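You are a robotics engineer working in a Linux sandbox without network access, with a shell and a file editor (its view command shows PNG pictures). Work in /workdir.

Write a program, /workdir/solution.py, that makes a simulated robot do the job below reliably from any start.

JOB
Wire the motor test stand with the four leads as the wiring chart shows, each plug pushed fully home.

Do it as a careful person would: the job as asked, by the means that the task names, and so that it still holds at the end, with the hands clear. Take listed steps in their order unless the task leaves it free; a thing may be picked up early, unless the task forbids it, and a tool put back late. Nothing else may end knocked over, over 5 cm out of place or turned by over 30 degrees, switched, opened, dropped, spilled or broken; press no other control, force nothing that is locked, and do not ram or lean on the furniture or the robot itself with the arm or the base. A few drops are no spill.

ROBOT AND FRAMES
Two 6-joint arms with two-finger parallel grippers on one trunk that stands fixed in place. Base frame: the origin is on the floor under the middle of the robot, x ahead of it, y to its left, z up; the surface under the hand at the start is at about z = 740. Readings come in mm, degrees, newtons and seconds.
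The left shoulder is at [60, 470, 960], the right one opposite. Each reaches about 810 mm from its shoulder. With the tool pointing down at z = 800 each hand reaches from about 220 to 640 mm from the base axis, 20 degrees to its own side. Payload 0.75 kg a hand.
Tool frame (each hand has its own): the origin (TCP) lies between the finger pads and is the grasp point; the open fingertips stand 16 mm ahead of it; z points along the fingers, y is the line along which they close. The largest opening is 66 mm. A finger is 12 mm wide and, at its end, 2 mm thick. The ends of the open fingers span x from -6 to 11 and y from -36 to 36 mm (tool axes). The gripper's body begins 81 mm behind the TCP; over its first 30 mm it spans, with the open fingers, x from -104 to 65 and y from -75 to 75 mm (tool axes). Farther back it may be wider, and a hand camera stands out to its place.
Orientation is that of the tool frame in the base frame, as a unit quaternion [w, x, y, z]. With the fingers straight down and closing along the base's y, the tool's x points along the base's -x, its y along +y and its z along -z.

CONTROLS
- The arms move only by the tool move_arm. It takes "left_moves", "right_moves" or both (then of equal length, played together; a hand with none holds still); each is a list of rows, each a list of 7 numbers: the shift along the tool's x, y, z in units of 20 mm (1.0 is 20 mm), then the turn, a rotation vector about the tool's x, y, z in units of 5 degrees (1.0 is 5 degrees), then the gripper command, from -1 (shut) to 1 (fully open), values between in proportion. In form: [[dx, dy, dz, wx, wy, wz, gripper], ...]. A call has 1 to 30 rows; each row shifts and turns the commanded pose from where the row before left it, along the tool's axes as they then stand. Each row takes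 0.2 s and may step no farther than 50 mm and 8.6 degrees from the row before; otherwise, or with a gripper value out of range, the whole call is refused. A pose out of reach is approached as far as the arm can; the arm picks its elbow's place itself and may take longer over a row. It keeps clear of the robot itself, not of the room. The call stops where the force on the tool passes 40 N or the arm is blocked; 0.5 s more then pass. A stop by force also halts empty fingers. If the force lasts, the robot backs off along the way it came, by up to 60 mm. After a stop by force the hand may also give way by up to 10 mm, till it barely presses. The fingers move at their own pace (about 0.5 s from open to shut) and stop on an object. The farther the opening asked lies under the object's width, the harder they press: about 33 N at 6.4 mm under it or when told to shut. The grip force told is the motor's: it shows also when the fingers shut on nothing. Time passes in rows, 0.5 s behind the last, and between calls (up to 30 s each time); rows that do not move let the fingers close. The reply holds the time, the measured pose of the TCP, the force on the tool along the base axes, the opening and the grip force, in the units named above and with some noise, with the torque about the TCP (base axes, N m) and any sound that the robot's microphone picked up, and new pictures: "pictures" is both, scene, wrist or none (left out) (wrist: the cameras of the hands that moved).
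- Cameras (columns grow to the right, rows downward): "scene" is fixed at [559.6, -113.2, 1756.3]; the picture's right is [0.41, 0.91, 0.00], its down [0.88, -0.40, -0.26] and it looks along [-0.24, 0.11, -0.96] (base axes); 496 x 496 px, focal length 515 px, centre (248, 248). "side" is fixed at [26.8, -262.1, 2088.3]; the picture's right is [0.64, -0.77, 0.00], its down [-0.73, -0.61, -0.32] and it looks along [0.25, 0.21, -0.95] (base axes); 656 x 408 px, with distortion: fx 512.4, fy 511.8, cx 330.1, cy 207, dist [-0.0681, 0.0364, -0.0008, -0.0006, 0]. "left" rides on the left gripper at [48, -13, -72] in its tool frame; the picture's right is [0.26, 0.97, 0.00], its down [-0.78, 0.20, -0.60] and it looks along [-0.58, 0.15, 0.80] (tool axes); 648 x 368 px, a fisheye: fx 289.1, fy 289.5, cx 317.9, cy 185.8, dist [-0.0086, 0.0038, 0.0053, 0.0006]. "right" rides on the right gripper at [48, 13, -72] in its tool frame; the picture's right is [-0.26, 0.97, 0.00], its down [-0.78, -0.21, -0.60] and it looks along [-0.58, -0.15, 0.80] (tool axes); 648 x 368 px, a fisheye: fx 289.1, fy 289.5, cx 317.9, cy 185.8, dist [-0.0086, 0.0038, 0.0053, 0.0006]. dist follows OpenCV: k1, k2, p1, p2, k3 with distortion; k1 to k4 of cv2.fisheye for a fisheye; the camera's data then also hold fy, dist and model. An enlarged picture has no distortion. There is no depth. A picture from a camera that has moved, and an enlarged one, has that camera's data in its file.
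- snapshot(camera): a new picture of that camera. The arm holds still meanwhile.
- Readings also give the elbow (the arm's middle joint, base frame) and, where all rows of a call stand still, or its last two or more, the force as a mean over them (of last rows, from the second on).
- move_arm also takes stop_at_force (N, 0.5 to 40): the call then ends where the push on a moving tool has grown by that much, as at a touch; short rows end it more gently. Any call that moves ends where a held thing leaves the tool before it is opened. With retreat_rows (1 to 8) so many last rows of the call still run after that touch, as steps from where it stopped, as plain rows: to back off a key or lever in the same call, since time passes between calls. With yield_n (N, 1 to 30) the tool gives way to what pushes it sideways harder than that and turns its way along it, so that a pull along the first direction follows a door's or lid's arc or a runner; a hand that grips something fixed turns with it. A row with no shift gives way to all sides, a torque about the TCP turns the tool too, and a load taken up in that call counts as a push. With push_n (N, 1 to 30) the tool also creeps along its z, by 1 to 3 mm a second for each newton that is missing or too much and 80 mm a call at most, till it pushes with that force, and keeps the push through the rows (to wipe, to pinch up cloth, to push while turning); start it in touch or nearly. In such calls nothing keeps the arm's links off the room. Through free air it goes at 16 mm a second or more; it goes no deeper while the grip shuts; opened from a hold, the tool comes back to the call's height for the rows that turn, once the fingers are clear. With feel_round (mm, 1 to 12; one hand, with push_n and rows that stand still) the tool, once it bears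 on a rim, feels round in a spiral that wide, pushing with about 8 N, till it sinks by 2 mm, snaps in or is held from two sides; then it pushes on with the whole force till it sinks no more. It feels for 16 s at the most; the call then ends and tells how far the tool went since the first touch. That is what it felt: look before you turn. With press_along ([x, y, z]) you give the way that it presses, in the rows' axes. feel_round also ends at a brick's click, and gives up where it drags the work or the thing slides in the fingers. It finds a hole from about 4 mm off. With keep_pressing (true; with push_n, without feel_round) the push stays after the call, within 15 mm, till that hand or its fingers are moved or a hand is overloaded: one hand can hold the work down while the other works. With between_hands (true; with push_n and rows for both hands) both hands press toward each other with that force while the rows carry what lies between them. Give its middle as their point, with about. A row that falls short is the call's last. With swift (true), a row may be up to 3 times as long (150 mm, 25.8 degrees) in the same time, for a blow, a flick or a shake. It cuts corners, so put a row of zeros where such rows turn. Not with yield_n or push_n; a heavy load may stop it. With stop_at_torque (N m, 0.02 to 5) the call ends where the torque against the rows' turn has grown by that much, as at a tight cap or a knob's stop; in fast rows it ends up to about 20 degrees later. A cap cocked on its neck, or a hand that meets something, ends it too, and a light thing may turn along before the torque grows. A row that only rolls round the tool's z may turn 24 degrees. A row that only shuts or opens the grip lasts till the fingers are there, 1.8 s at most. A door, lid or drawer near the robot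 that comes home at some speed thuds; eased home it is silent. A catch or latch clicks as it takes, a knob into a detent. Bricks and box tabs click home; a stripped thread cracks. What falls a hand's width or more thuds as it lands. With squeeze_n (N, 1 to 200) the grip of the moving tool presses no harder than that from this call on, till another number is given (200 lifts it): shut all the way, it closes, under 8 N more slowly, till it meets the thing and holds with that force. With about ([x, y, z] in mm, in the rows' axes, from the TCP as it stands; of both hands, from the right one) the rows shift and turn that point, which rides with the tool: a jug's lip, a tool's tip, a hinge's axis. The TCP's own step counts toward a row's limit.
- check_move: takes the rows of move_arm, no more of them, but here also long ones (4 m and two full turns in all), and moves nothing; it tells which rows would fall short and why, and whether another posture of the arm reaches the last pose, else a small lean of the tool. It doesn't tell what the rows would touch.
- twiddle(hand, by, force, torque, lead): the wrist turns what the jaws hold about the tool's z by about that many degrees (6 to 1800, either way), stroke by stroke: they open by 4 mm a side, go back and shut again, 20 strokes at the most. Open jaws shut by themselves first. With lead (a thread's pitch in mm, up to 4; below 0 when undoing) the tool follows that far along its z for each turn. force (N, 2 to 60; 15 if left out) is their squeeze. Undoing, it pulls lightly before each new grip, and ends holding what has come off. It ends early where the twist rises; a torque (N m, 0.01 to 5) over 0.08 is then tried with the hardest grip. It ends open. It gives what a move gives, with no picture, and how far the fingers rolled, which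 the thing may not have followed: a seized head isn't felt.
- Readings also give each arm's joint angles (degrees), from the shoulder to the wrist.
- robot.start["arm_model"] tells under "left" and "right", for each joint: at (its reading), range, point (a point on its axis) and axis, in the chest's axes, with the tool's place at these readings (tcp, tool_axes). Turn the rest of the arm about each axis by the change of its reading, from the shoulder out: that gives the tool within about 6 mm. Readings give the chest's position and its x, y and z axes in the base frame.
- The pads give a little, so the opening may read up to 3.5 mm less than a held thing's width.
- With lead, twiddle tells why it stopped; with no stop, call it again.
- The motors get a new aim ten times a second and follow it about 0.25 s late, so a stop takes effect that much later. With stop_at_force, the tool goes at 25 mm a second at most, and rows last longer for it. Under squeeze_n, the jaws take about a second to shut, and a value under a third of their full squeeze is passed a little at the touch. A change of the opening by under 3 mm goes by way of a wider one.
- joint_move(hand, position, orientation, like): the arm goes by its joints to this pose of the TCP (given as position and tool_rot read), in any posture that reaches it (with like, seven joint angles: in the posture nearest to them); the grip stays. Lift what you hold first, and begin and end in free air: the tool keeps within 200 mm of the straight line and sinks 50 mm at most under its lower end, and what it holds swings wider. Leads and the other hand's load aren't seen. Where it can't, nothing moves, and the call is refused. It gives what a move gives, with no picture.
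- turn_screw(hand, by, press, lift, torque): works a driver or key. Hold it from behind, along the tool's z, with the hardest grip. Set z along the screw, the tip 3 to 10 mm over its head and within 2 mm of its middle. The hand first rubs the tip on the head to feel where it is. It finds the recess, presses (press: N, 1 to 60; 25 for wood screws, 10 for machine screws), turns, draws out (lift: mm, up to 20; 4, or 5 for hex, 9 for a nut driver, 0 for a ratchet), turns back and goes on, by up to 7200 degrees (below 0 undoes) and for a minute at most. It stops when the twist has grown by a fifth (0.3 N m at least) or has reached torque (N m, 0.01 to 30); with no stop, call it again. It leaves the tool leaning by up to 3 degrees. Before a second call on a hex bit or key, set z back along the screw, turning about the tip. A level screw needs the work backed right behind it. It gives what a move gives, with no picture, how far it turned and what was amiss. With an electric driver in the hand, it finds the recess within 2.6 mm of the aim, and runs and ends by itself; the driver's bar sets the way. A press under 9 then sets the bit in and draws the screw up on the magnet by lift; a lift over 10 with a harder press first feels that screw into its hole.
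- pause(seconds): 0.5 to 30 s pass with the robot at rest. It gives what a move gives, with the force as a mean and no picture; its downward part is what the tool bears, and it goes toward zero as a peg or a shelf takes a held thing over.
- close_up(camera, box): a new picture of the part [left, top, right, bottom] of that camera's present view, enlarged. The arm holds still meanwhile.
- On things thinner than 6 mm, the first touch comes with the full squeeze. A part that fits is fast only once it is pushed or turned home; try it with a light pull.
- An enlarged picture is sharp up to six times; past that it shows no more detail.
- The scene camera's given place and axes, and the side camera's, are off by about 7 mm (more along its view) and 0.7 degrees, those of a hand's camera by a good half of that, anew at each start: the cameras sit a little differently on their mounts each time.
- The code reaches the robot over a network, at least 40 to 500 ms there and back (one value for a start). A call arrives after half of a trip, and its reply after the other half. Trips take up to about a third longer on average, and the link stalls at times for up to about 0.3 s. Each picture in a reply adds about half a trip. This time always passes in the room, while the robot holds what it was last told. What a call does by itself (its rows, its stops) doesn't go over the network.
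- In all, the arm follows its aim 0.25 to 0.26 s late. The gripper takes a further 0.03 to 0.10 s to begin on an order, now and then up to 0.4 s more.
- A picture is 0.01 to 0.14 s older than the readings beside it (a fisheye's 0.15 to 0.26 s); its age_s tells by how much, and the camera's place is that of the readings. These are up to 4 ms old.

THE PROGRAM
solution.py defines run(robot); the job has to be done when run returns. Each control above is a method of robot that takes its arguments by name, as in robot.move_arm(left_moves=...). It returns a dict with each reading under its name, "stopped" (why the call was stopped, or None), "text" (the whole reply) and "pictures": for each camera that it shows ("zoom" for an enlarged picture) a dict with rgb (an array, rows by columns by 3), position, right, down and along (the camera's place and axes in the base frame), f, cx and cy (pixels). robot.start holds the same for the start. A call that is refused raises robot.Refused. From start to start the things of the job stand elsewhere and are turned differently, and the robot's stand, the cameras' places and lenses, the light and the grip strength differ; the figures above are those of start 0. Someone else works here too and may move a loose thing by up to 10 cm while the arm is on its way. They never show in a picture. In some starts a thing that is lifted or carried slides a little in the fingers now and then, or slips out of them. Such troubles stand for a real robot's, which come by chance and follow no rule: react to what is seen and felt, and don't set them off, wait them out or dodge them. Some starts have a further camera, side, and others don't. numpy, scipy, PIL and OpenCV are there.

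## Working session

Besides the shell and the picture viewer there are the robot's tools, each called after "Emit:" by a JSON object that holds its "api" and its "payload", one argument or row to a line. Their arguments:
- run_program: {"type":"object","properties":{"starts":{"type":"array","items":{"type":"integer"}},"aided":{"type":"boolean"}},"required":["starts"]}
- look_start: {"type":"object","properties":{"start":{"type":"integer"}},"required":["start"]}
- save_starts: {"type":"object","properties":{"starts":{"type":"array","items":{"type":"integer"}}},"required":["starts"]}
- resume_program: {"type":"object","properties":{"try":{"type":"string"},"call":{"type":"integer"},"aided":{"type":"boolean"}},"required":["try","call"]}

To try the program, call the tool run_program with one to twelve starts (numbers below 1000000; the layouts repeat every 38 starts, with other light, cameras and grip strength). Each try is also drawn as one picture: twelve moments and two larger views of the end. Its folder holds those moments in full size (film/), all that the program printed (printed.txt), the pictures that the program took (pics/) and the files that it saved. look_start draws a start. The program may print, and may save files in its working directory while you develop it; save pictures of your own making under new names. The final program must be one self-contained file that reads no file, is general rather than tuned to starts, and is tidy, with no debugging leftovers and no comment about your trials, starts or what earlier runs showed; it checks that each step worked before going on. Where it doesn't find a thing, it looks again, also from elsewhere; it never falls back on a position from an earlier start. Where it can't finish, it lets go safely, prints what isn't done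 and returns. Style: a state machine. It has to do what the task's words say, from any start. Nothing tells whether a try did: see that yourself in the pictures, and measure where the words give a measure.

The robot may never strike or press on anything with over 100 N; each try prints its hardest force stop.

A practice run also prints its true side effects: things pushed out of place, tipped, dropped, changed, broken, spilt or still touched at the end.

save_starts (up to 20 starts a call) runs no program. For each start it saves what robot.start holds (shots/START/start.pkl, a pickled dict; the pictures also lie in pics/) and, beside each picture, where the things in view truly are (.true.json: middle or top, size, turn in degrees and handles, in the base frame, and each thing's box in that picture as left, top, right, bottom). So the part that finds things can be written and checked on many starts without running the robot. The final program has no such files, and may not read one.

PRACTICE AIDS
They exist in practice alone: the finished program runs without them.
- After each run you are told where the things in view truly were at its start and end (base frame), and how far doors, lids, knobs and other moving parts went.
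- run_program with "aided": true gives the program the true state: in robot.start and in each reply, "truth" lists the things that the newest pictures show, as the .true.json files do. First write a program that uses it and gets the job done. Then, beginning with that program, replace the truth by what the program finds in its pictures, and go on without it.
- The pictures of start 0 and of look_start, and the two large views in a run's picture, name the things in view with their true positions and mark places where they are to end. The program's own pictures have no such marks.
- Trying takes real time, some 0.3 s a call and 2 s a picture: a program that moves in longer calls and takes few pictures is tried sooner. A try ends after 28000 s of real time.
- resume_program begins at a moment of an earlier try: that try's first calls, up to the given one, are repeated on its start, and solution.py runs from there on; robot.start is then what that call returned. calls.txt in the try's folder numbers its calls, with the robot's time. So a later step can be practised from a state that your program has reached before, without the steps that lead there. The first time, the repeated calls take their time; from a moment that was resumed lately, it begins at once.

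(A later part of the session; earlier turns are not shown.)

```bash
cd /workdir; cat parts/p7_job.py; cat e5.py
```

```text
# ---------------------------------------------------------------------------- the job

HOME_DEPTH = 0.2
"""A plug is home when its shoulder has got this far, in its socket's axes."""


def standing(x, y, yaw):
    return pose([x, y, SOCKET_LEVEL], yaw * Z)


def calibrate(hands, devices, views):
    """Finds the joints' offsets and the devices' poses that agree best with all views of the devices."""
    def misfit(values):
        offsets, places = dict(zip(hands, values[:12].reshape(2, 6))), dict(zip(devices, values[12:].reshape(-1, 3)))
        errors = [inv(standing(*places[name])) @ hand.chain.forward(joints + offsets[hand])[0] @ seen for name, hand, joints, seen in views]
        return np.r_[np.ravel([np.r_[error[:3, 3] / 2, turn_of(error) / 0.6] for error in errors]), values[:12] / np.tile([0.7] * 3 + [3] * 3, 2)]

    start = np.r_[np.zeros(12), np.ravel([(*frame[:2, 3], heading(frame)) for frame in devices.values()])]
    values = least_squares(misfit, start, loss="soft_l1", f_scale=2).x
    log("calibrated", values, "rms", np.sqrt((misfit(values) ** 2).mean()), len(views))  # dev
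    for hand, offsets in zip(hands, values[:12].reshape(2, 6)):
        hand.correct(offsets)
    return {name: standing(*each) for name, each in zip(devices, values[12:].reshape(-1, 3))}


class Job:
    """The state machine. Each state is a method that returns the next one; finish returns None."""

    def __init__(self, robot):
        self.hands = [Hand(robot, side) for side in ("left", "right")]
        self.hand = self.stand = self.grip = self.held = self.device = self.leads = None
        self.plugs, self.plans = [], {}
        self.searches = self.surveys = self.checks = self.misses = 0
        self.fresh = False

    def run(self):
        state = self.prepare
        for _ in range(600):
            log("STATE", state.__name__)  # dev
            state = state()
            if state is None:
                return
        self.finish()

    # ------------------------------------------------------------------------ helpers

    def park(self, hand):
        hand.set_opening(FULL_OPENING)
        hand.swing(view_pose([275, 370 * hand.sign, TABLE], 400, 0, -13))

    def use(self, hand):
        """Makes this the working hand, and takes the other out of the way."""
        if self.hand not in (None, hand):
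            self.park(self.hand)
        self.hand = hand

    def view(self, hand, centre, distance, yaw, tilt, radius):
        self.use(hand)
        hand.set_opening(FULL_OPENING)
        hand.swing(view_pose(centre, distance, yaw, tilt))
        return hand.look(centre, radius)

    def rise(self):
        """Takes the open hand straight up, to where it can swing freely."""
        hand = self.hand
        hand.move(hand.chain.drawn_in(moved(hand.tool, max(0, TABLE + 150 - hand.tool[2, 3]) * Z)))

    def holding(self):
        return self.hand.opening > (2.0 if self.grip.station == BOOT_STATION else self.grip.plug.size[0] - 6)

    def socket_for(self, plug):
        """The free socket on this plug's side of its lead, or None."""
        free = [socket for socket in self.stand.pair(plug.colour) if not socket.home]
        twins = [each for each in self.plugs if each.colour == plug.colour and each is not plug]
        on_left = plug.middle[1] > twins[0].middle[1] if twins else heading(plug.frame) > 0
        return free[-1 if on_left else 0] if free else None

    def postponement(self, grip):
        """Free plugs go first, and leads that won't come to lie over other plugs; a begun lead is finished."""
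        right, left = self.stand.pair(grip.plug.colour)
        buried = sum(right.frame[1, 3] - 40 < plug.middle[1] < left.frame[1, 3] + 40 and plug.middle[0] > self.stand.front - 140
                     for plug in self.plugs if plug.colour != grip.plug.colour)
        order = -2 if right.home or left.home else buried + norm(left.frame[:3, 3] - right.frame[:3, 3]) / 300
        return order + max(0, grip.hindrance - 1.5) + 2 * grip.socket.setbacks + 0.3 * (not grip.direct) - 1.0 * grip.plug.close

    def see_socket(self, radius=0):
        """Measures the held plug and the device. Gives the plug's tip in the socket's axes, or None."""
        socket, hand, shape = self.grip.socket, self.hand, PLUGS[self.grip.plug.colour]
        picture = hand.look(place(hand.tool @ self.held, (5 + radius) * X), 50 + radius)
        plug = fit_held(picture, socket.colour, self.held)
        device = fit_device(picture, socket.device, self.device, radius, shape.screens(plug.frame, 1.5))
        if device.share() < 0.6:
            device = fit_device(picture, socket.device, self.device, 20, shape.screens(plug.frame, 1.5))
        show(picture, [plug, device], "both")  # dev
        if plug.share() < 0.4 or device.share() < 0.5:
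            return None
        self.held, self.device = inv(picture.tool) @ plug.frame, device.frame
        log("REL", self.tip(), turn_of(inv(self.device) @ plug.frame), "held", self.held[:3, 3], turn_of(inv(self.grip.held()) @ self.held))  # dev
        return self.tip()

    def tip(self):
        """The held plug's tip in the socket's axes."""
        return place(inv(self.device @ self.grip.socket.on_device) @ self.hand.tool @ self.held, PLUGS[self.grip.plug.colour].tip_length * X)

    def tool_for(self, tip):
        """The hand's pose that has the plug in line with the socket, with its tip here."""
        return self.device @ self.grip.socket.on_device @ pose(tip - PLUGS[self.grip.plug.colour].tip_length * X) @ inv(self.held)

    def inspect(self, socket):
        """Looks at a socket and notes whether its plug is home; one that is only partly in is to be taken again."""
        colour, centre = socket.colour, place(socket.frame, -5 * X)
        for distance, yaw in ((190, 0), (230, 20), (230, -20)):
            hand = max(self.hands, key=lambda each: each.chain.spare_reach(view_pose(centre, distance, yaw, 10)) + 60 * (each is self.hand))
            picture = self.view(hand, centre, distance, yaw, 10, 60)
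            device = fit_device(picture, socket.device, self.stand.devices[socket.device], 15, PLUGS[colour].screens(socket.frame, 3)[:1])
            starts = [device.frame @ socket.on_device @ pose(depth * X) for depth in (1, -3, -7)]
            plug = max((Plug(colour, fit_plug(picture, colour, start, (8, 0.5, 0.2, 1, 1, 1)), picture, True) for start in starts), key=Plug.quality)
            depth = (inv(device.frame) @ plug.fit.frame)[0, 3]
            show(picture, [plug.fit, device], f"inspect {colour} {depth:.2f} {plug.likeness:.2f}")  # dev
            there = device.share() > 0.6 and plug.likeness > 0.4 and plug.fit.share() > 0.4
            socket.home = there and depth > HOME_DEPTH - 0.7
            if socket.home:
                return
        socket.setbacks += 1
        self.fresh = False
        if there:
            self.plugs.append(plug)

    # ------------------------------------------------------------------------ states

    def prepare(self):
        """Both hands go aside, take the table's colour and find their cameras' true places."""
        for hand in self.hands:
            self.park(hand)
        for hand in self.hands:
            hand.white = np.median(hand.look([320, 330 * hand.sign, TABLE], 80).rgb.reshape(-1, 3), axis=0)
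            for yaw in (30, -30, 0):
                if hand.find_fingers():
                    break
                self.view(hand, [320, 330 * hand.sign, TABLE], 300, yaw, -13, 80)
        return self.find_devices

    def find_devices(self):
        """Searches the far side of the table, then views each device from several sides."""
        self.searches += 1
        found, views = {}, []

        def search(hand, picture, name, expected, radius):
            fit = fit_device(picture, name, expected, radius)
            if fit.share() > 0.65 and has_paint(picture, name, fit.frame):
                show(picture, fit, name)  # dev
                views.append((name, hand, hand.joints, inv(picture.tool) @ fit.frame))
                if name not in found or fit.gain() > found[name].gain():
                    found[name] = fit

        def best(name):
            return standing(*found[name].frame[:2, 3], heading(found[name].frame))

        row = 505 + (0, 60, -60)[self.searches - 1]
        for hand, y in itertools.product(self.hands, (370, 120)):
            picture = self.view(hand, [row - 25, y * hand.sign, TABLE + 20], 390, 0, 12, 165)
            for name, aside in itertools.product(DEVICES, (-80, 0, 80)):
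                search(hand, picture, name, standing(row, y * hand.sign + aside, 0), 55)
        views.clear()
        for hand, name, (yaw, tilt, distance) in itertools.product(self.hands[::-1], list(found), ((0, 20, 280), (35, 32, 330), (-35, 32, 330))):
            centre = place(best(name), (15, 0, 20))
            if centre[1] * hand.sign > -200 and hand.chain.posture(view_pose(centre, distance, yaw, tilt)) is not None:
                search(hand, self.view(hand, centre, distance, yaw, tilt, DEVICES[name].width / 2 + 45), name, best(name), 65)
        views = [(name, hand, joints, seen) for name, hand, joints, seen in views
                 if norm((hand.chain.forward(joints)[0] @ seen - best(name))[:2, 3]) < 45]
        if len({name for name, *_ in views}) < len(DEVICES):
            return self.find_devices if self.searches < 3 else self.finish
        self.stand = Stand(calibrate(self.hands, {name: best(name) for name in found}, views))
        return self.survey

    def survey(self):
        """Looks over the whole table for the loose plugs; after a fruitless look, from other places."""
        aside, yaw = ((0, 0), (50, 25), (-50, -25))[self.surveys % 3]
        far, screens, seen, leads = self.stand.front - 55, self.stand.screens(), [], []
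        for hand in sorted(self.hands, key=lambda each: each is not self.hand):
            for x, y, tilt in ((far, 120, 8), (275, 120, -13), (far, 370, 8), (275, 370, -13)):
                picture = self.view(hand, [x, y * hand.sign + aside, TABLE], 400, yaw, tilt, 160)
                grid = corners(np.arange(x - 130, min(x + 130, self.stand.front), 3), y * hand.sign + aside + np.arange(-150, 150, 3), [TABLE + 4])
                grid = grid[picture.shows(grid) & ~picture.hidden(grid, screens)]
                leads += [(colour, grid[picture.values(picture.masks[colour], grid) > 0.6, :2]) for colour in PLUGS]
                here = [plug_at(picture, colour, point) for colour in PLUGS if not all(socket.home for socket in self.stand.pair(colour))
                        for point in thick_spots(picture, colour, screens) if 160 < point[0] < self.stand.front + 60 and abs(point[1]) < 600]
                show(picture, [plug.fit for plug in here], "survey")  # dev
                seen += [plug for plug in here if plug.likeness > (0.45 if self.surveys else 0.6)]
        self.plugs, self.leads, self.fresh = [], leads, True
        for plug in sorted(seen, key=Plug.quality, reverse=True):
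            alike = [each for each in self.plugs if each.colour == plug.colour]
            room = sum(not socket.home for socket in self.stand.pair(plug.colour))
            if len(alike) < room and all(norm((each.middle - plug.middle)[:2]) > 30 for each in alike):
                self.plugs.append(plug)
        self.surveys += 1
        log("PLUGS", *[f"\n     {p.colour} {p.middle} {heading(p.frame):.0f} {p.likeness:.2f}" for p in self.plugs])  # dev
        return self.choose

    def choose(self):
        """Picks the plug to take next, and how."""
        if all(socket.home for socket in self.stand.sockets):
            return self.check
        wanted = [(plug, self.socket_for(plug)) for plug in self.plugs]
        wanted = [(plug, socket, socket.setbacks) for plug, socket in wanted if socket and socket.setbacks < 9]
        self.plans = {key: self.plans[key] if key in self.plans else best_grip(self.stand, self.hands, *key[:2]) for key in wanted}
        grip = min(filter(None, self.plans.values()), key=self.postponement, default=None)
        log_plans(self, grip)  # dev
        if grip is None:
            return self.survey if self.surveys < 5 else self.check
        if not grip.direct and not self.fresh and not grip.plug.close:
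            return self.survey
        self.grip = grip
        return self.grasp if grip.plug.close else self.approach

    def approach(self):
        """Looks at the chosen plug from close above it."""
        plug, hand = self.grip.plug, self.grip.hand
        yaw = hand.chain.bearing(plug.middle)
        tilt = next((tilt for tilt in (-10, 0, 10, 20) if hand.chain.spare_reach(view_pose(plug.middle, 270, yaw, tilt)) > 10), 30)
        seen = plug_near(self.view(hand, plug.middle, 270, yaw, tilt, 80), plug, 75, self.stand.screens())
        self.plugs.remove(plug)
        if seen is None:
            return self.survey if self.surveys < 5 else self.choose
        self.plugs.append(seen)
        return self.choose

    def grasp(self):
        """Brings the fingers round the plug, looking on the way, and shuts them."""
        grip, hand, plug = self.grip, self.grip.hand, self.grip.plug
        self.use(hand)
        self.fresh, self.misses = False, 0
        for each in self.plugs:
            each.close = False
        hand.set_opening(next((wide for wide in (52, 42) if self.stand.clearance(grip.tool(plug.frame, 45), wide) > 8), grip.opening))
        if not (hand.swing(grip.tool(plug.frame, 125)) and hand.move(grip.tool(plug.frame, 45))):
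            return self.let_go
        seen = plug_near(hand.look(plug.middle, 45), plug, 20, self.stand.screens())
        if seen is None or norm(seen.middle - plug.middle) > 15 or seen.frame[:3, 0] @ plug.frame[:3, 0] < 0.95:
            return self.let_go
        frame = seen.frame
        if not (hand.open_to(grip.opening) and hand.move(grip.tool(frame, 14)) and hand.move(grip.tool(frame))):
            return self.let_go
        if grip.station != BOOT_STATION:
            closer = plug_near(hand.look(seen.middle, 40), seen, 0, [])
            frame = closer.frame if closer and norm(closer.middle - seen.middle) < 6 else frame
        if norm(hand.tool[:3, 3] - grip.tool(frame)[:3, 3]) > 1.3:
            hand.move(grip.tool(frame))
        log("GRASP error", (inv(frame) @ hand.tool)[:3, 3] - grip.tool(np.eye(4))[:3, 3])  # dev
        hand.open_to(0)
        if not self.holding() or hand.opening > (13 if grip.station == BOOT_STATION else plug.size[0] + (1.5 if grip.direct else 6)):
            return self.let_go
        self.held = inv(hand.tool) @ frame
        if not grip.direct:
            return self.lay_down
        self.held = pose((inv(hand.tool) @ grip.tool(frame))[:3, 3] * (1, 0, 1)) @ grip.held()
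        self.device = self.stand.devices[grip.socket.device]
        return self.push if norm(self.tip()[1:]) < 7 and self.tip()[0] > -3 else self.carry

    def carry(self):
        """Lifts the plug, and takes it to its socket along the front of the devices."""
        hand, grip = self.hand, self.grip
        lifted = moved(hand.tool, (grip.tool(grip.plug.frame, 62) - grip.tool(grip.plug.frame))[:3, 3] - 10 * grip.plug.frame[:3, 0])
        if not hand.move(hand.chain.drawn_in(lifted)) or not self.holding():
            return self.let_go
        picture = hand.look(place(hand.tool @ self.held, MIDDLE), 40)
        fit = fit_held(picture, grip.plug.colour, self.held)
        show(picture, fit, "held")  # dev
        if fit.share() < 0.4:
            return self.lay_down
        self.held = inv(picture.tool) @ fit.frame
        log("HELD", turn_of(inv(grip.held()) @ self.held), (inv(grip.held()) @ self.held)[:3, 3])  # dev
        if not self.fits_socket():
            return self.lay_down
        clear = moved(hand.tool, min(0, self.stand.front - 65 - hand.tool[0, 3]) * X)
        if not hand.move(clear, hand.chain.drawn_in(self.tool_for(np.array([-42, 0, 34])))) or not self.holding():
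            return self.lay_down
        return self.align

    def fits_socket(self):
        """Whether the hand can push the plug home, as it now holds it."""
        tool = self.tool_for((PLUGS[self.grip.plug.colour].tip_length + 1) * X)
        return self.hand.chain.posture(tool) is not None and self.stand.clearance(tool, self.hand.opening) > 1 and tool[2, 2] < -0.66

    def align(self):
        """Lines the plug up before its socket. The last stretch goes along the axis, so that all joints lead that way."""
        if self.see_socket(15) is None or not self.fits_socket():
            return self.lay_down
        if not all(self.hand.move(self.tool_for(-gap * X)) and self.holding() for gap in (24, 8)):
            return self.lay_down
        return self.push

    def push(self):
        """Creeps into the socket and on, till the plug has snapped in and goes no farther."""
        hand, length = self.hand, PLUGS[self.grip.plug.colour].tip_length
        aim = np.array([(0, 0), (0, 0), (1, 0), (-1, 0), (0, 1), (0, -1)][self.misses])
        tip, stalls, snapped = self.see_socket(), 0, False
        for _ in range(50):
            if tip is None or (tip[0] > -2.5 and norm(tip[1:] - aim) > 3.5):
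                break
            inside, before = tip[0] > 2.5, tip[0]
            step = 2 if tip[0] < -4.5 else 1.2 if tip[0] < -2 else 1.4 if inside else 0.7
            target = self.tool_for(np.r_[tip[0] + step, tip[1:] if inside else aim])
            stopped = not hand.creep(target, place(self.held, length * X))
            snapped |= "snap" in hand.reply["text"]
            if not self.holding():
                return self.let_go
            tip = self.see_socket() if self.tip()[0] > -4 else self.tip()
            if tip is not None:
                stalls = stalls + 1 if tip[0] - before < 0.3 else 0
                pressing = -hand.force @ self.device[:3, 0]
                if tip[0] > length + HOME_DEPTH and stalls >= (1 if snapped else 3):
                    return self.release
                if stopped or pressing > 33 or stalls >= (14 if inside else 6):
                    break
        if self.tip()[0] > length - 3:
            return self.release
        self.misses += 1
        hand.relax()
        hand.move(moved(hand.tool, -(self.tip()[0] + 26) * self.device[:3, 0]))
        return self.align if self.misses < 6 and self.holding() else self.lay_down

    def release(self):
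        """Lets go of a plug in its socket, and makes sure that it is home."""
        hand, grip = self.hand, self.grip
        hand.relax()
        hand.open_to(grip.plug.size[0] + 14)
        hand.move(moved(hand.tool, 30 * Z - 8 * X))
        self.rise()
        self.plugs.remove(grip.plug)
        self.inspect(grip.socket)
        self.surveys = 0
        return self.choose

    def lay_down(self):
        """Puts the held plug where it is easier to take; one that lay on its side is rolled over."""
        hand, grip = self.hand, self.grip
        if not self.holding():
            return self.let_go
        leads = KDTree(np.concatenate([points for colour, points in self.leads if colour != grip.plug.colour] + [np.zeros((1, 2))]))
        frame = resting_place(self.stand, self.hands, grip, self.held, leads)
        if frame is None:
            return self.let_go
        log("LAY at", frame[:3, 3], heading(frame))  # dev
        tool = frame @ inv(self.held)
        tool = moved(tool, max(0, TABLE + 1 - place(tool, hand_points(hand.opening))[:, 2].min()) * Z)
        start = moved(hand.tool, -15 * (hand.tool @ self.held)[:3, 0] + 22 * Z)
        hand.move(start, moved(tool, max(25, start[2, 3] - tool[2, 3]) * Z), moved(tool, 1 * Z))
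        hand.open_to(grip.opening)
        self.rise()
        grip.socket.setbacks += 1
        grip.plug.fit.frame = frame
        self.grip = grip
        return self.approach

    def let_go(self):
        """After a grip that failed or a plug that slipped out: opens, rises and looks again."""
        self.hand.open_to(max(self.grip.opening, self.hand.opening))
        self.rise()
        self.grip.socket.setbacks += 1
        self.surveys = 0
        return self.approach if self.grip.plug in self.plugs else self.survey

    def check(self):
        """Looks at all sockets once more, as later work may have pulled a plug out."""
        self.checks += 1
        done = [socket for socket in self.stand.sockets if socket.home]
        for socket in sorted(done, key=lambda each: -each.frame[1, 3] * self.hand.sign):
            self.inspect(socket)
        self.surveys = 0
        return self.finish if all(socket.home for socket in done) or self.checks > 3 else self.choose

    def finish(self):
        if self.hand:
            self.park(self.hand)
        if self.stand is None:
            print("Not done: the devices were not all found, so no lead is plugged in.")
            return None
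        for socket in self.stand.sockets:
            if not socket.home:
                print(f"Not done: the {socket.colour} plug is not home in the {socket.device}.")
        if all(socket.home for socket in self.stand.sockets):
            print("All eight plugs are home.")
        return None


def run(robot):
    Job(robot).run()
CAP[0]=480
N=[0]
def push(self):
    hand, length = self.hand, PLUGS[self.grip.plug.colour].tip_length
    tip = self.see_socket()
    if tip is None: return self.lay_down
    hand.move(self.tool_for(-1.0 * X))
    tip = self.see_socket()
    lead = hand.command - hand.joints
    log('LEAD', lead, 'q', hand.joints)
    def go(F, tag, delta=1.0):
        tip=self.tip()
        t=self.tool_for(np.array([min(tip[0] + delta, length + 0.5), 0, 0]))
        log('PRESS',F); hand.tag=tag
        ok=hand.press(t, lead, F * self.device[:3, 0], place(hand.tool @ self.held, length * X))
        tip=self.see_socket(); log('   dlead',hand.command-hand.joints-lead)
        return ok, self.tip()
    N[0]+=1
    for F in (0, 2, 4, 6, 8, 10, 12, 15, 18):
        ok,tip=go(F,'ladder')
        if not ok or (F>=6 and tip[0]<0.8): break
    if tip[0]>length-2 and N[0] in (1,3):
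        ok,tip=go(6,'base')
        base=hand.command.copy()
        for j,d in enumerate([3,.9,.9,3,2,4]):
            for sg in (1,-1):
                hand.tag=f'id{N[0]}'; c=base+sg*d*np.eye(6)[j]; hand.send([c]*5)
    ok,tip=go(0,'off',0); hand.tag=None
    if tip[0] > length - 3: return self.release
    self.misses += 1
    hand.move(moved(hand.tool, -(self.tip()[0] + 26) * self.device[:3, 0]))
    return self.align if self.misses < 3 and self.holding() else self.lay_down
Job.push=push
Hand.relax=lambda self:None
def inspect(self,socket,_i=Job.inspect):
    global HOME_DEPTH
    HOME_DEPTH=-5
    _i(self,socket)
Job.inspect=inspect
```

```bash
cd /workdir; cat parts/p1_geometry.py parts/p2_models.py
```

```text
"""Wires the motor test stand: four leads, eight plugs, each pushed fully home.

The arms' readings are only roughly true, so all fine work is guided by the hand cameras: edge
models of the fingers, plugs and devices are fitted to enlarged pictures. Lengths are in mm and
angles in degrees; a pose is a 4 x 4 matrix.
"""
import itertools
from dataclasses import dataclass
from functools import cached_property, partial

import cv2
import numpy as np
from scipy.optimize import least_squares, lsq_linear
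from scipy.spatial import ConvexHull, KDTree
from scipy.spatial.transform import Rotation

# ---------------------------------------------------------------------------- geometry

X, Y, Z = np.eye(3)
inv = np.linalg.inv
norm = np.linalg.norm


def pose(shift=(0, 0, 0), turn=(0, 0, 0)):
    """The pose with this origin and this rotation vector."""
    result = np.eye(4)
    result[:3, :3] = cv2.Rodrigues(np.radians(np.array(turn, float)))[0]
    result[:3, 3] = shift
    return result


def turn_of(frame):
    return Rotation.from_matrix(frame[:3, :3]).as_rotvec(degrees=True)


def heading(frame):
    """The direction of a pose's x axis, seen from above."""
    return np.degrees(np.arctan2(frame[1, 0], frame[0, 0]))


def place(frame, points):
    return np.asarray(points, float) @ frame[:3, :3].T + frame[:3, 3]


def moved(frame, shift):
    """The pose, shifted along the base's axes."""
    return pose(shift) @ frame


def unit(vectors):
    return vectors / np.maximum(norm(vectors, axis=-1, keepdims=True), 1e-9)


def wrapped(angle):
    return (angle + 180) % 360 - 180


def corners(*spans):
    return np.array(list(itertools.product(*spans)), float)


class Solid:
    """A convex body, with its faces' planes and its edges."""

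    def __init__(self, points):
        self.points = np.array(points, float)
        hull = ConvexHull(self.points)
        self.planes = np.unique(hull.equations.round(5), axis=0)
        edges = [(np.intersect1d(hull.simplices[i], hull.simplices[j]), (i, j))
                 for i, others in enumerate(hull.neighbors) for j in others
                 if i < j and hull.equations[i, :3] @ hull.equations[j, :3] < 0.9995]
        self.edges = self.points[np.array([ends for ends, _ in edges])]
        self.edge_faces = hull.equations[np.array([faces for _, faces in edges]), :3]

    def hides(self, eye, points, margin=0.0):
        """Which points lie behind the body, grown by the margin, as seen from the eye."""
        start = self.planes[:, :3] @ eye + self.planes[:, 3] - margin
        rate = (points - eye) @ self.planes[:, :3].T
        crossing = -start / np.where(np.abs(rate) < 1e-9, 1e-9, rate)
        enters = np.where(rate < 0, crossing, 0).max(axis=1)
        leaves = np.where(rate >= 0, crossing, 1).min(axis=1)
        return np.maximum(enters, 0) < np.minimum(leaves, 1)

    def seen_edges(self, eye):
        """The edges on the outline (the body lies on the side of edge x sight line), and the creases."""
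        sight = self.edges[:, 0] - eye
        facing = (np.einsum("efk,ek->ef", self.edge_faces, sight) < 0).sum(axis=1)
        outline = self.edges[facing == 1].copy()
        side = np.cross(outline[:, 1] - outline[:, 0], outline[:, 0] - eye)
        wrong = np.einsum("ek,ek->e", side, self.points.mean(axis=0) - outline[:, 0]) < 0
        outline[wrong] = outline[wrong, ::-1]
        return outline, self.edges[facing == 2]


def octagon(width, height, chamfer):
    y, z = width / 2, height / 2
    quarter = [(y, z - chamfer), (y - chamfer, z)]
    return np.array([(a * p, b * q) for a, b in corners((-1, 1), (-1, 1)) for p, q in quarter])


def outline_of(size, sides=24):
    """A circle (one number: its diameter) or a rectangle (two numbers), counterclockwise."""
    if len(size) == 2:
        return np.array([(1, 1), (-1, 1), (-1, -1), (1, -1)]) * np.array(size) / 2
    angles = np.arange(sides) * 2 * np.pi / sides
    return np.c_[np.cos(angles), np.sin(angles)] * size[0] / 2


def loft(*sections):
    """The convex body through these (x, cross-section) pairs."""
    return Solid(np.concatenate([np.c_[np.full(len(shape), x), shape] for x, shape in sections]))


def loop(points):
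    """The edges of a closed polygon."""
    return np.stack([points, np.roll(points, -1, axis=0)], axis=1)

# ---------------------------------------------------------------------------- what the things look like

BRIGHT, DARK, EITHER, RIM, CREASE = range(5)
"""Kinds of edge: brighter or darker inside, of unknown contrast, and a plug's outline or crease."""

TABLE = 740.0
FINGERTIP = 16.0
FULL_OPENING = 66.0


def finger_section(side, back):
    """A finger's corners this far behind its tip: far inner, near inner, near outer, far outer."""
    far, near, inner, outer = -5 - 0.36 * back, 5 + 0.189 * back, 0.099 * back - 0.11, 0.453 * back + 1.56
    return np.array([(x, side * y, FINGERTIP - back) for x, y in ((far, inner), (near, inner), (near, outer), (far, outer))])


FINGERS = {side: Solid(np.r_[finger_section(side, 0), finger_section(side, 70)]) for side in (-1, 1)}


def hand_points(opening):
    """Points on the outside of a hand: its fingers, their rail, the camera and the housing."""
    fingers = [(max(x, -29), side * (opening / 2 + min(abs(y), 25)), z)
               for side in (-1, 1) for back in range(0, 89, 8) for x, y, z in finger_section(side, back)[2:]]
    rail = corners((-20, 20), np.linspace(-76, 76, 9), (-72, -100))
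    return np.r_[fingers, rail, corners((40, 70), (-30, 30), (-62, -100)), corners((-110, -65), (-27, 27), (-92, -135))]


def finger_edges(picture, frame, reach):
    """The outline of both fingers' ends, as the hand's camera sees it."""
    edges = []
    for side in (-1, 1):
        tip, root = (finger_section(side, back) + side * Y * picture.opening / 2 for back in (0, 35))
        path = np.array([root[0], tip[0], tip[1], tip[2], root[2]])[::-side]
        edges.append(loop(path)[:-1])
    return [(np.concatenate(edges), DARK, [])]


class PlugShape:
    """A plug. Its origin is the middle of the body's shoulder, and x points along the metal tip."""

    BODY, BOOT = 34.0, 12.0

    def __init__(self, width, height, tip, tip_length, boot):
        self.width, self.height, self.tip_size, self.tip_length = width, height, np.array(tip, float), tip_length
        end, middle = octagon(width - 5, height - 5, 1.7), octagon(width, height, 2.5)
        self.body = loft((0, end), (-2.5, middle), (2.5 - self.BODY, middle), (-self.BODY, end))
        self.tip = loft((0, outline_of(tip)), (tip_length, outline_of(tip)))
        self.boot = loft((-self.BODY, outline_of(boot[:1])), (-self.BODY - self.BOOT, outline_of(boot[1:])))
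        self.cable = loft((-self.BODY - self.BOOT, outline_of([7])), (-self.BODY - self.BOOT - 25, outline_of([12])))

    def screens(self, frame, margin):
        return [(solid, frame, margin) for solid in (self.body, self.tip, self.boot, self.cable)]

    def edges(self, picture, frame, reach, screens=()):
        eye, screens = place(inv(frame), picture.eye), [*screens, *picture.fingers(0.7)]
        outline, creases = self.body.seen_edges(eye)
        before_body = [(self.boot, frame, 0.4), (self.tip, frame, 0.2), (self.cable, frame, 0), *screens]
        groups = [(outline, RIM, before_body)]
        if reach < 17:
            groups.append((self.tip.seen_edges(eye)[0], EITHER, [(self.body, frame, 0.3), *screens]))
            groups.append((self.boot.seen_edges(eye)[0], DARK, [(self.body, frame, -0.3), (self.cable, frame, 0), *screens]))
        if reach < 10:
            groups.append((creases, CREASE, before_body))
        return groups


PLUGS = {
    "orange": PlugShape(21, 21, [12], 11, [11, 7.5]),
    "yellow": PlugShape(16, 16, [7], 11, [9.5, 5.7]),
    "green": PlugShape(23, 14, [14, 5], 10, [10, 6.5]),
    "grey": PlugShape(21, 17, [12, 8], 10.5, [9.7, 6]),
}


class DeviceShape:
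    """A device. Its origin is the middle of its face at the sockets' height, and x points inward."""

    SOCKET_HEIGHT, TOP = 36.0, 30.4

    def __init__(self, width, name_width, sockets, paint, front_labels):
        self.width, self.sockets, self.paint = width, sockets, np.array(paint)
        self.painted = corners([20.5], np.linspace(6 - width / 2, width / 2 - 6, 20), [self.TOP])
        self.boxes = [np.array([(front, -width / 2, -self.SOCKET_HEIGHT), (120, width / 2, top)]) for front, top in ((0, self.TOP), (48, 88))]
        self.solid = Solid(corners(*self.boxes[0].T))
        half = width / 2 - 4
        self.foot = np.array([[(0, -half, -33), (0, half, -33)]])
        self.groups = [(self.on_face(PLUGS[colour].tip_size + 0.95, y, 0), DARK) for colour, y in sockets.items()]
        self.groups += [(np.concatenate([self.on_face([46, 10], y, 21.1) for y in sockets.values()]), front_labels)]
        labels = [self.on_top([10.1, 46], 11.25, y) for y in sockets.values()] + [self.on_top([15.1, name_width], 32.3, 0)]
        self.groups += [(np.concatenate(labels), BRIGHT)]
        self.groups += [(np.array([[(x, -half, z), (x, half, z)] for x, z in ((0, 27.25), (2.9, self.TOP))]), EITHER)]

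    @staticmethod
    def on_face(size, y, z):
        shape = outline_of(size, 16)[::-1] + (y, z)
        return loop(np.c_[np.zeros(len(shape)), shape])

    def on_top(self, size, x, y):
        return loop(np.c_[outline_of(size) + (x, y), np.full(4, self.TOP)])

    def edges(self, picture, frame, reach, screens=()):
        screens = [*screens, *picture.fingers(1.0)]
        groups = self.groups + [(self.foot, DARK)] * (reach > 10)
        return [(edges, kind, screens) for edges, kind in groups]


DEVICES = {
    "servo drive": DeviceShape(254, 120, {"orange": -90, "yellow": -30, "green": 30, "grey": 90}, (0.32, 0.33, 0.39), BRIGHT),
    "motor block": DeviceShape(200, 120, {"green": -60, "yellow": 0, "orange": 60}, (0.8, 0.84, 0.94), EITHER),
    "jog box": DeviceShape(90, 76, {"grey": 0}, (1.0, 0.88, 0.33), EITHER),
}
```

```bash
cd /workdir; cat parts/p3_fit.py parts/p4_find.py
```

```text
# ---------------------------------------------------------------------------- pictures

MAP_BORDER = 160


class Picture:
    """An enlarged picture from a hand camera, with the pose of the tool that took it."""

    def __init__(self, data, tool, mount, opening, white):
        self.rgb = data["rgb"].astype(np.float32)
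        self.f, self.centre = data["f"], np.array([data["cx"], data["cy"]]) - 0.5
        self.tool, self.camera, self.opening, self.white = tool, tool @ mount, opening, white
        self.eye = self.camera[:3, 3]
        smooth = cv2.GaussianBlur(self.rgb, (0, 0), 1.0)
        self.slopes = [cv2.Sobel(smooth, cv2.CV_32F, *axis) / 8 for axis in ((1, 0), (0, 1))]
        self.noise = max(0.15, 1.5 * float(np.median(np.abs(self.slopes[0].mean(axis=2)))))

    def project(self, points):
        local = (points - self.eye) @ self.camera[:3, :3]
        return self.f * local[..., :2] / np.maximum(local[..., 2:], 1.0) + self.centre

    def shows(self, points, border=3):
        pixels = self.project(points)
        ahead = (points - self.eye) @ self.camera[:3, 2] > 5
        return ahead & (pixels >= border).all(axis=-1) & (pixels < len(self.rgb) - border).all(axis=-1)

    def at_height(self, pixels, height):
        """The points at this height that these pixels show."""
        rays = np.c_[(pixels - self.centre) / self.f, np.ones(len(pixels))] @ self.camera[:3, :3].T
        return self.eye + rays * (height - self.eye[2]) / np.minimum(rays[:, 2:], -0.1)

    def scale_at(self, point):
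        """Pixels to a millimetre at this point."""
        return self.f / max((point - self.eye) @ self.camera[:3, 2], 1.0)

    def fingers(self, margin):
        """The hand's own fingers, as things that hide others."""
        return [(FINGERS[side], self.tool @ pose(side * Y * self.opening / 2), margin) for side in (-1, 1)]

    def values(self, image, points):
        """What this image, of the picture's size, holds where these points show."""
        return sample(image, self.project(points)[None])[0]

    def hidden(self, points, screens):
        """Which points lie behind any of the screens: (solid, its pose, margin)."""
        result = np.zeros(len(points), bool)
        for solid, frame, margin in screens:
            back = inv(frame)
            result |= solid.hides(place(back, self.eye), place(back, points), margin)
        return result

    @cached_property
    def masks(self):
        """How well each pixel has each lead's colour, or is black (0 to 1), judged against the table."""
        relative = (cv2.GaussianBlur(self.rgb, (0, 0), 1.3) + 4) / (self.white + 4)
        red, blue = np.log(relative[..., 0] / relative[..., 1]), np.log(relative[..., 2] / relative[..., 1])
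        level = relative.max(axis=-1)
        table = (np.hypot(red, blue) < 0.06) & (level > 0.5)
        if table.mean() > 0.15:
            red, blue = red - np.median(red[table]), blue - np.median(blue[table])
        tests = {
            "orange": [(red - 0.24) / 0.08, (red + 0.25 * blue) / 0.08, (level - 0.26) / 0.06],
            "yellow": [(-blue - 0.3) / 0.1, (0.04 - 0.25 * blue - red) / 0.08, (red + 0.18) / 0.08, (level - 0.26) / 0.06],
            "green": [(-red - 0.27) / 0.1, (0.02 - blue) / 0.06, (level - 0.17) / 0.05],
            "grey": [(blue - red - 0.07) / 0.05, (blue - 0.03) / 0.04, (red + 0.28) / 0.08, (level - 0.35) / 0.08],
            "black": [(0.42 - level) / 0.1],
        }
        return {name: np.clip(0.5 + 0.5 * np.min(each, axis=0), 0, 1).astype(np.float32) for name, each in tests.items()}

    @cached_property
    def thick_masks(self):
        """For each lead, where its colour lies as thick as a plug's body."""
        scale = self.scale_at(self.at_height(np.full((1, 2), len(self.rgb) / 2), TABLE)[0])
        disc = cv2.getStructuringElement(cv2.MORPH_ELLIPSE, (2 * int(4.8 * scale) + 1,) * 2)
        return {colour: cv2.morphologyEx((self.masks[colour] > 0.5).astype(np.uint8), cv2.MORPH_OPEN, disc) for colour in PLUGS}

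    @cached_property
    def edge_maps(self):
        """At half size: how well an edge lies near each pixel, for 16 directions and 8 unsigned ones."""
        dx, dy = (slope.mean(axis=2) for slope in self.slopes)
        strength = np.maximum(np.hypot(dx, dy) - 2 * self.noise, 0)
        strength, direction = strength / (strength + 4 * self.noise), np.arctan2(dy, dx)
        maps = [strength * np.clip(6 * np.cos(direction - k * np.pi / 8) - 4.8, 0, 1).astype(np.float32) for k in range(16)]
        maps = [cv2.dilate(each, np.ones((3, 3)))[::2, ::2] for each in maps]
        maps += [np.maximum(maps[k], maps[k + 8]) for k in range(8)]
        maps = [cv2.GaussianBlur(each, (0, 0), 0.8) - cv2.blur(each, (21, 21)) for each in maps]
        return np.pad(np.array(maps), ((0, 0), (MAP_BORDER,) * 2, (MAP_BORDER,) * 2))


def sample(image, pixels):
    pixels = pixels.astype(np.float32)
    return cv2.remap(image, pixels[..., 0], pixels[..., 1], cv2.INTER_LINEAR, borderMode=cv2.BORDER_REPLICATE)


@dataclass
class Marks:
    """Points along a model's visible edges, with each edge's inward direction in the picture."""
    points: np.ndarray
    pixels: np.ndarray
    inward: np.ndarray
    kinds: np.ndarray


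def marks_of(picture, frame, groups, spacing):
    """Spreads marks over groups of edges: (edges in the model's axes, kind, screens)."""
    found = []
    for edges, kind, screens in groups:
        ends = place(frame, edges)
        span = np.diff(picture.project(ends), axis=1)[:, 0]
        counts = np.clip(np.round(norm(span, axis=1) / spacing), 0, 60).astype(int)
        counts[norm(span, axis=1) > spacing / 4] = np.maximum(counts, 1)[norm(span, axis=1) > spacing / 4]
        which = np.repeat(np.arange(len(ends)), counts)
        share = (np.arange(len(which)) - np.repeat(np.cumsum(counts) - counts, counts) + 0.5) / counts[which]
        points = ends[which, 0] + share[:, None] * (ends[which, 1] - ends[which, 0])
        along = unit(picture.project(points + 0.1 * unit(ends[which, 1] - ends[which, 0])) - picture.project(points))
        keep = picture.shows(points) & ~picture.hidden(points, screens)
        found.append((points[keep], (along[:, ::-1] * (1, -1))[keep], np.full(keep.sum(), kind)))
    points, inward, kinds = (np.concatenate(part) for part in zip(*found))
    return Marks(points, picture.project(points), inward, kinds)


def edge_strength(picture, marks, pixels):
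    """How strongly the picture shows each mark's kind of edge at these pixels (marks x places x 2)."""
    dx, dy = (sample(slope, pixels) for slope in picture.slopes)
    nx, ny = marks.inward[:, 0, None, None], marks.inward[:, 1, None, None]
    across, along = dx * nx + dy * ny, dx * ny - dy * nx
    sign = np.select([marks.kinds == BRIGHT, marks.kinds == DARK], [1, -1], 0)[:, None]
    strength = np.where(sign != 0, sign * across.mean(axis=2), np.sqrt((across ** 2).mean(axis=2)))
    return strength, np.sqrt((along ** 2).mean(axis=2))


def edges_near(picture, marks, reach, mask):
    """The edges that each mark could belong to: their offsets along its inward direction, and weights."""
    steps = np.arange(-reach - 1, reach + 2.0)
    line = marks.pixels[:, None] + steps[None, :, None] * marks.inward[:, None]
    tangent = marks.inward[:, None, ::-1] * (1, -1)
    strength, skew = np.mean([edge_strength(picture, marks, line + k * tangent) for k in (-2.5, 0, 2.5)], axis=0)
    before, middle, after = strength[:, :-2], strength[:, 1:-1], strength[:, 2:]
    peak = (middle > before) & (middle >= after)
    offsets = steps[1:-1] + np.where(peak, 0.5 * (after - before) / np.maximum(2 * middle - before - after, 1e-6), 0)
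    clear = np.maximum(middle - skew[:, 1:-1] - picture.noise, 0)
    weights = peak * clear / (clear + 4 * picture.noise)
    if mask is not None:
        inner, outer = (sample(mask, line[:, 1:-1] + k * marks.inward[:, None]) for k in (3, -3))
        weights *= np.where((marks.kinds == RIM)[:, None], np.clip(1.5 * (inner - outer) + 0.05 * inner, 0, 1), 1)
        weights *= np.where((marks.kinds == CREASE)[:, None], np.maximum(inner, outer), 1)
    return offsets, weights


@dataclass
class Fit:
    """A fitted pose, with the marks used and how far each was confirmed by an edge (0 to 1)."""
    frame: np.ndarray
    marks: Marks
    confirmed: np.ndarray
    cost: float = 0.0

    def share(self, *kinds):
        chosen = np.isin(self.marks.kinds, kinds) if kinds else np.ones(len(self.confirmed), bool)
        return float(self.confirmed[chosen].mean()) if chosen.sum() >= 6 else 0.0

    def gain(self):
        return float((self.confirmed - 0.35).sum())


def fit_edges(picture, model, start, expected, pivot, spread, reaches, mask=None):
    """Fits a model's pose to a picture's edges, beginning at the pose start.

    model(picture, frame, reach) gives the groups of edges. The pose is held near the expected one:
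    spread says how far it may be shifted along, and turned about, the axes of the pose pivot.
    """
    frame, back, stiffness = start, inv(pivot), 1 / np.array(spread, float) ** 2
    for reach in reaches:
        marks = marks_of(picture, frame, model(picture, frame, reach), 7)
        if len(marks.points) < 12:
            return Fit(frame, marks, np.zeros(len(marks.points)))
        offsets, weights = edges_near(picture, marks, reach, mask)
        nudges = [pivot @ pose(row[:3], row[3:]) @ back for row in 0.01 * np.eye(6)]
        rates = np.stack([((picture.project(place(nudge, marks.points)) - marks.pixels) * marks.inward).sum(axis=1)
                          for nudge in nudges], axis=1) / 0.01
        change = back @ frame @ inv(expected) @ pivot
        so_far, step = np.r_[change[:3, 3], turn_of(change)], np.zeros(6)
        for width in np.geomspace(reach / 2, max(reach / 6, 0.7), 8):
            pull = weights * np.exp(-0.5 * ((offsets - (rates @ step)[:, None]) / width) ** 2)
            total = pull.sum(axis=1)
            goal, trust = (pull * offsets).sum(axis=1) / (total + 1e-9), total / (total + 0.15)
            weighted = rates.T * trust / (1 + 0.2 * width ** 2)
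            step = np.linalg.solve(weighted @ rates + np.diag(stiffness), weighted @ goal - stiffness * so_far)
        frame = pivot @ pose(step[:3], step[3:]) @ back @ frame
    near = np.abs(offsets - (rates @ step)[:, None]) < 1.3
    return Fit(frame, marks, np.clip(3 * (weights * near).max(axis=1), 0, 1), float((so_far + step) ** 2 @ stiffness))


def match_outline(picture, model, frame, radius, count=3):
    """Slides, turns and scales a model's outline over a picture: the poses that match best."""
    marks = marks_of(picture, frame, model(picture, frame, 20), 12)
    if len(marks.points) < 12:
        return []
    middle, reach = marks.points.mean(axis=0), int(min(radius / 2, MAP_BORDER - 50))
    sight, found = unit(middle - picture.eye), []
    angles = np.arctan2(marks.inward[:, 1], marks.inward[:, 0]) + np.pi * (marks.kinds == DARK)
    for twist, further in itertools.product(np.arange(-7.5, 8, 2.5), (-0.1, -0.05, 0, 0.05, 0.1)):
        change = pose(middle + further * (middle - picture.eye), twist * sight) @ pose(-middle)
        pixels = np.round(picture.project(place(change, marks.points)) / 2).astype(int) + MAP_BORDER - reach
        pixels = np.clip(pixels, 0, picture.edge_maps.shape[1] - 2 * reach - 1)
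        layers = np.round((angles + np.radians(twist)) * 8 / np.pi).astype(int)
        layers = np.where(marks.kinds <= DARK, layers % 16, 16 + layers % 8)
        score = sum(picture.edge_maps[k, v:v + 2 * reach + 1, u:u + 2 * reach + 1] for k, (u, v) in zip(layers, pixels))
        peaks = np.argwhere(score >= cv2.dilate(score, np.ones((9, 9))))
        for v, u in peaks[np.argsort(-score[tuple(peaks.T)])[:count]]:
            slide = 2 * np.array([u - reach, v - reach]) / picture.scale_at(place(change, middle))
            found.append((float(score[v, u]), moved(change @ frame, picture.camera[:3, :2] @ slide)))
    best = []
    for _, candidate in sorted(found, key=lambda each: -each[0]):
        if all(norm(picture.project(candidate[:3, 3]) - picture.project(other[:3, 3])) > 10 for other in best):
            best.append(candidate)
    return best[:count]
# ---------------------------------------------------------------------------- finding things

MIDDLE = -PlugShape.BODY / 2 * X
SOCKET_LEVEL = TABLE + DeviceShape.SOCKET_HEIGHT


def fit_device(picture, name, expected, radius, screens=()):
    """Fits a device that lies within the radius of the expected pose."""
    model, spread = partial(DEVICES[name].edges, screens=screens), [20 + radius / 5] * 3 + [4] * 3
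    starts = match_outline(picture, model, expected, radius * picture.scale_at(expected[:3, 3])) if radius else []
    return max((fit_edges(picture, model, start, expected, picture.tool, spread, [16, 9, 6, 4]) for start in starts or [expected]), key=Fit.gain)


def has_paint(picture, name, frame):
    """Whether the colour on top, judged against the table's, is this device's rather than another's."""
    points = place(frame, DEVICES[name].painted)
    points = points[picture.shows(points) & ~picture.hidden(points, picture.fingers(3))]
    if len(points) < 5:
        return False
    seen = (np.median(picture.values(picture.rgb, points), axis=0) + 1) / picture.white
    return name == min(DEVICES, key=lambda each: norm(np.log(seen / DEVICES[each].paint)))


def fit_plug(picture, colour, start, spread=(20, 20, 20, 7, 7, 15)):
    """Fits a plug that lies within a few millimetres of this pose."""
    reach = int(np.clip(4.5 * picture.scale_at(start[:3, 3]), 10, 40))
    reaches = [reach] + [each for each in (25, 16, 9, 5) if each < reach]
    return fit_edges(picture, PLUGS[colour].edges, start, start, start @ pose(MIDDLE), spread, reaches, picture.masks[colour])


def likeness(picture, colour, frame):
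    """How much the picture shows a plug in this pose (up to 1): a coloured body, a black boot, a cable."""
    shape, mask, scale = PLUGS[colour], picture.masks[colour], picture.scale_at(frame[:3, 3])
    outline = shape.body.seen_edges(place(inv(frame), picture.eye))[0]
    marks = marks_of(picture, frame, [(outline, RIM, [(shape.boot, frame, 0.4), (shape.tip, frame, 0.2), *picture.fingers(3)])], 2 * scale)
    if len(marks.points) < 10:
        return 0.0
    rim = sample(mask, marks.pixels[:, None] + np.array([-3.5, -1.5, 1.5, 4])[:, None] * scale * marks.inward[:, None]).mean(axis=0)
    boot = picture.values(picture.masks["black"], place(frame, corners((-38, -41, -44), (-1, 1), [1]))).mean()
    cable = picture.values(mask, place(frame, corners((-50, -54), (-3, 0, 3), [-1]))).reshape(2, 3).max(axis=1).mean()
    return float(rim @ (-1, -1, 1, 1) / 2 * (0.6 + 0.25 * boot + 0.15 * cable) * min(1, len(marks.points) / 36))


@dataclass(eq=False)
class Plug:
    """A plug as a picture shows it."""
    colour: str
    fit: Fit
    picture: Picture
    close: bool = False

    @cached_property
    def likeness(self):
        return likeness(self.picture, self.colour, self.fit.frame)

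    def quality(self):
        return self.likeness + 0.5 * self.fit.share()

    @property
    def middle(self):
        return place(self.fit.frame, MIDDLE)

    @property
    def on_side(self):
        return bool(self.fit.frame[2, 1] > self.fit.frame[2, 2])

    @property
    def size(self):
        """Its width and its height, as it lies."""
        return (PLUGS[self.colour].width, PLUGS[self.colour].height)[::-1 if self.on_side else 1]

    @cached_property
    def frame(self):
        """Its pose with z up; level, unless it is seen from close by to lie aslant."""
        frame = self.fit.frame @ pose(turn=-90 * self.on_side * X)
        if self.close and frame[2, 2] < np.cos(np.radians(5)):
            return frame
        return pose(self.middle, heading(frame) * Z) @ pose(-MIDDLE)


def thick_spots(picture, colour, screens):
    """The points on the table where a patch of a lead's colour has about the size of a plug."""
    _, _, sizes, centres = cv2.connectedComponentsWithStats(picture.thick_masks[colour])
    points = picture.at_height(centres[1:], TABLE + PLUGS[colour].height / 2)
    return [point for point, area, hidden in zip(points, sizes[1:, -1], picture.hidden(points, screens))
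            if not hidden and 130 < area / picture.scale_at(point) ** 2 < 2200]


def plug_at(picture, colour, point, roll=0):
    """The plug whose body shows at this point, whichever way it points."""
    rating, sight = partial(likeness, picture, colour), unit(point - picture.eye)
    starts = sorted((pose(point, yaw * Z) @ pose(-MIDDLE, roll * X) for yaw in range(0, 360, 15)), key=rating)[-3:]
    starts = [max((moved(frame @ pose(along * X), farther * sight) for along in (-6, -3, 0, 3, 6) for farther in (-30, -15, 0, 8)), key=rating)
              for frame in starts]
    return max((Plug(colour, fit_plug(picture, colour, start), picture) for start in starts), key=Plug.quality)


def plug_near(picture, plug, radius, screens):
    """This plug again, in a close picture and within the radius of where it was, or None."""
    colour, shape = plug.colour, PLUGS[plug.colour]
    found = [Plug(colour, fit_plug(picture, colour, plug.fit.frame), picture)]
    if found[0].quality() < 1.2:
        found += [plug_at(picture, colour, point) for point in thick_spots(picture, colour, screens) if norm((point - plug.middle)[:2]) < radius]
    best = max(found, key=Plug.quality)
    if shape.width > shape.height:
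        rolled = best.fit.frame @ pose(turn=(-90 if best.on_side else 90) * X)
        best = max(best, Plug(colour, fit_plug(picture, colour, rolled), picture), key=lambda each: each.fit.share() - 0.08 * each.on_side)
    best.close = True
    show(picture, best.fit, f"{colour} {best.likeness:.2f}{' on side' * int(best.on_side)}")  # dev
    return best if best.likeness > 0.35 and best.fit.share() > 0.3 else None


def fit_held(picture, colour, held):
    """Fits the plug between the fingers, where it may have slid or tipped."""
    frame, spread = picture.tool @ held, (10, 3, 10, 4, 15, 4)
    fit = fit_plug(picture, colour, frame, spread)
    if fit.share() > 0.65:
        return fit
    starts = [frame @ pose(MIDDLE + (along, 0, up), pitch * Y) @ pose(-MIDDLE) for along in (-5, 0, 5) for up in (-4, 2) for pitch in (-20, 0, 20)]
    return max(fit, *(fit_plug(picture, colour, start, spread) for start in starts), key=Fit.gain)
```

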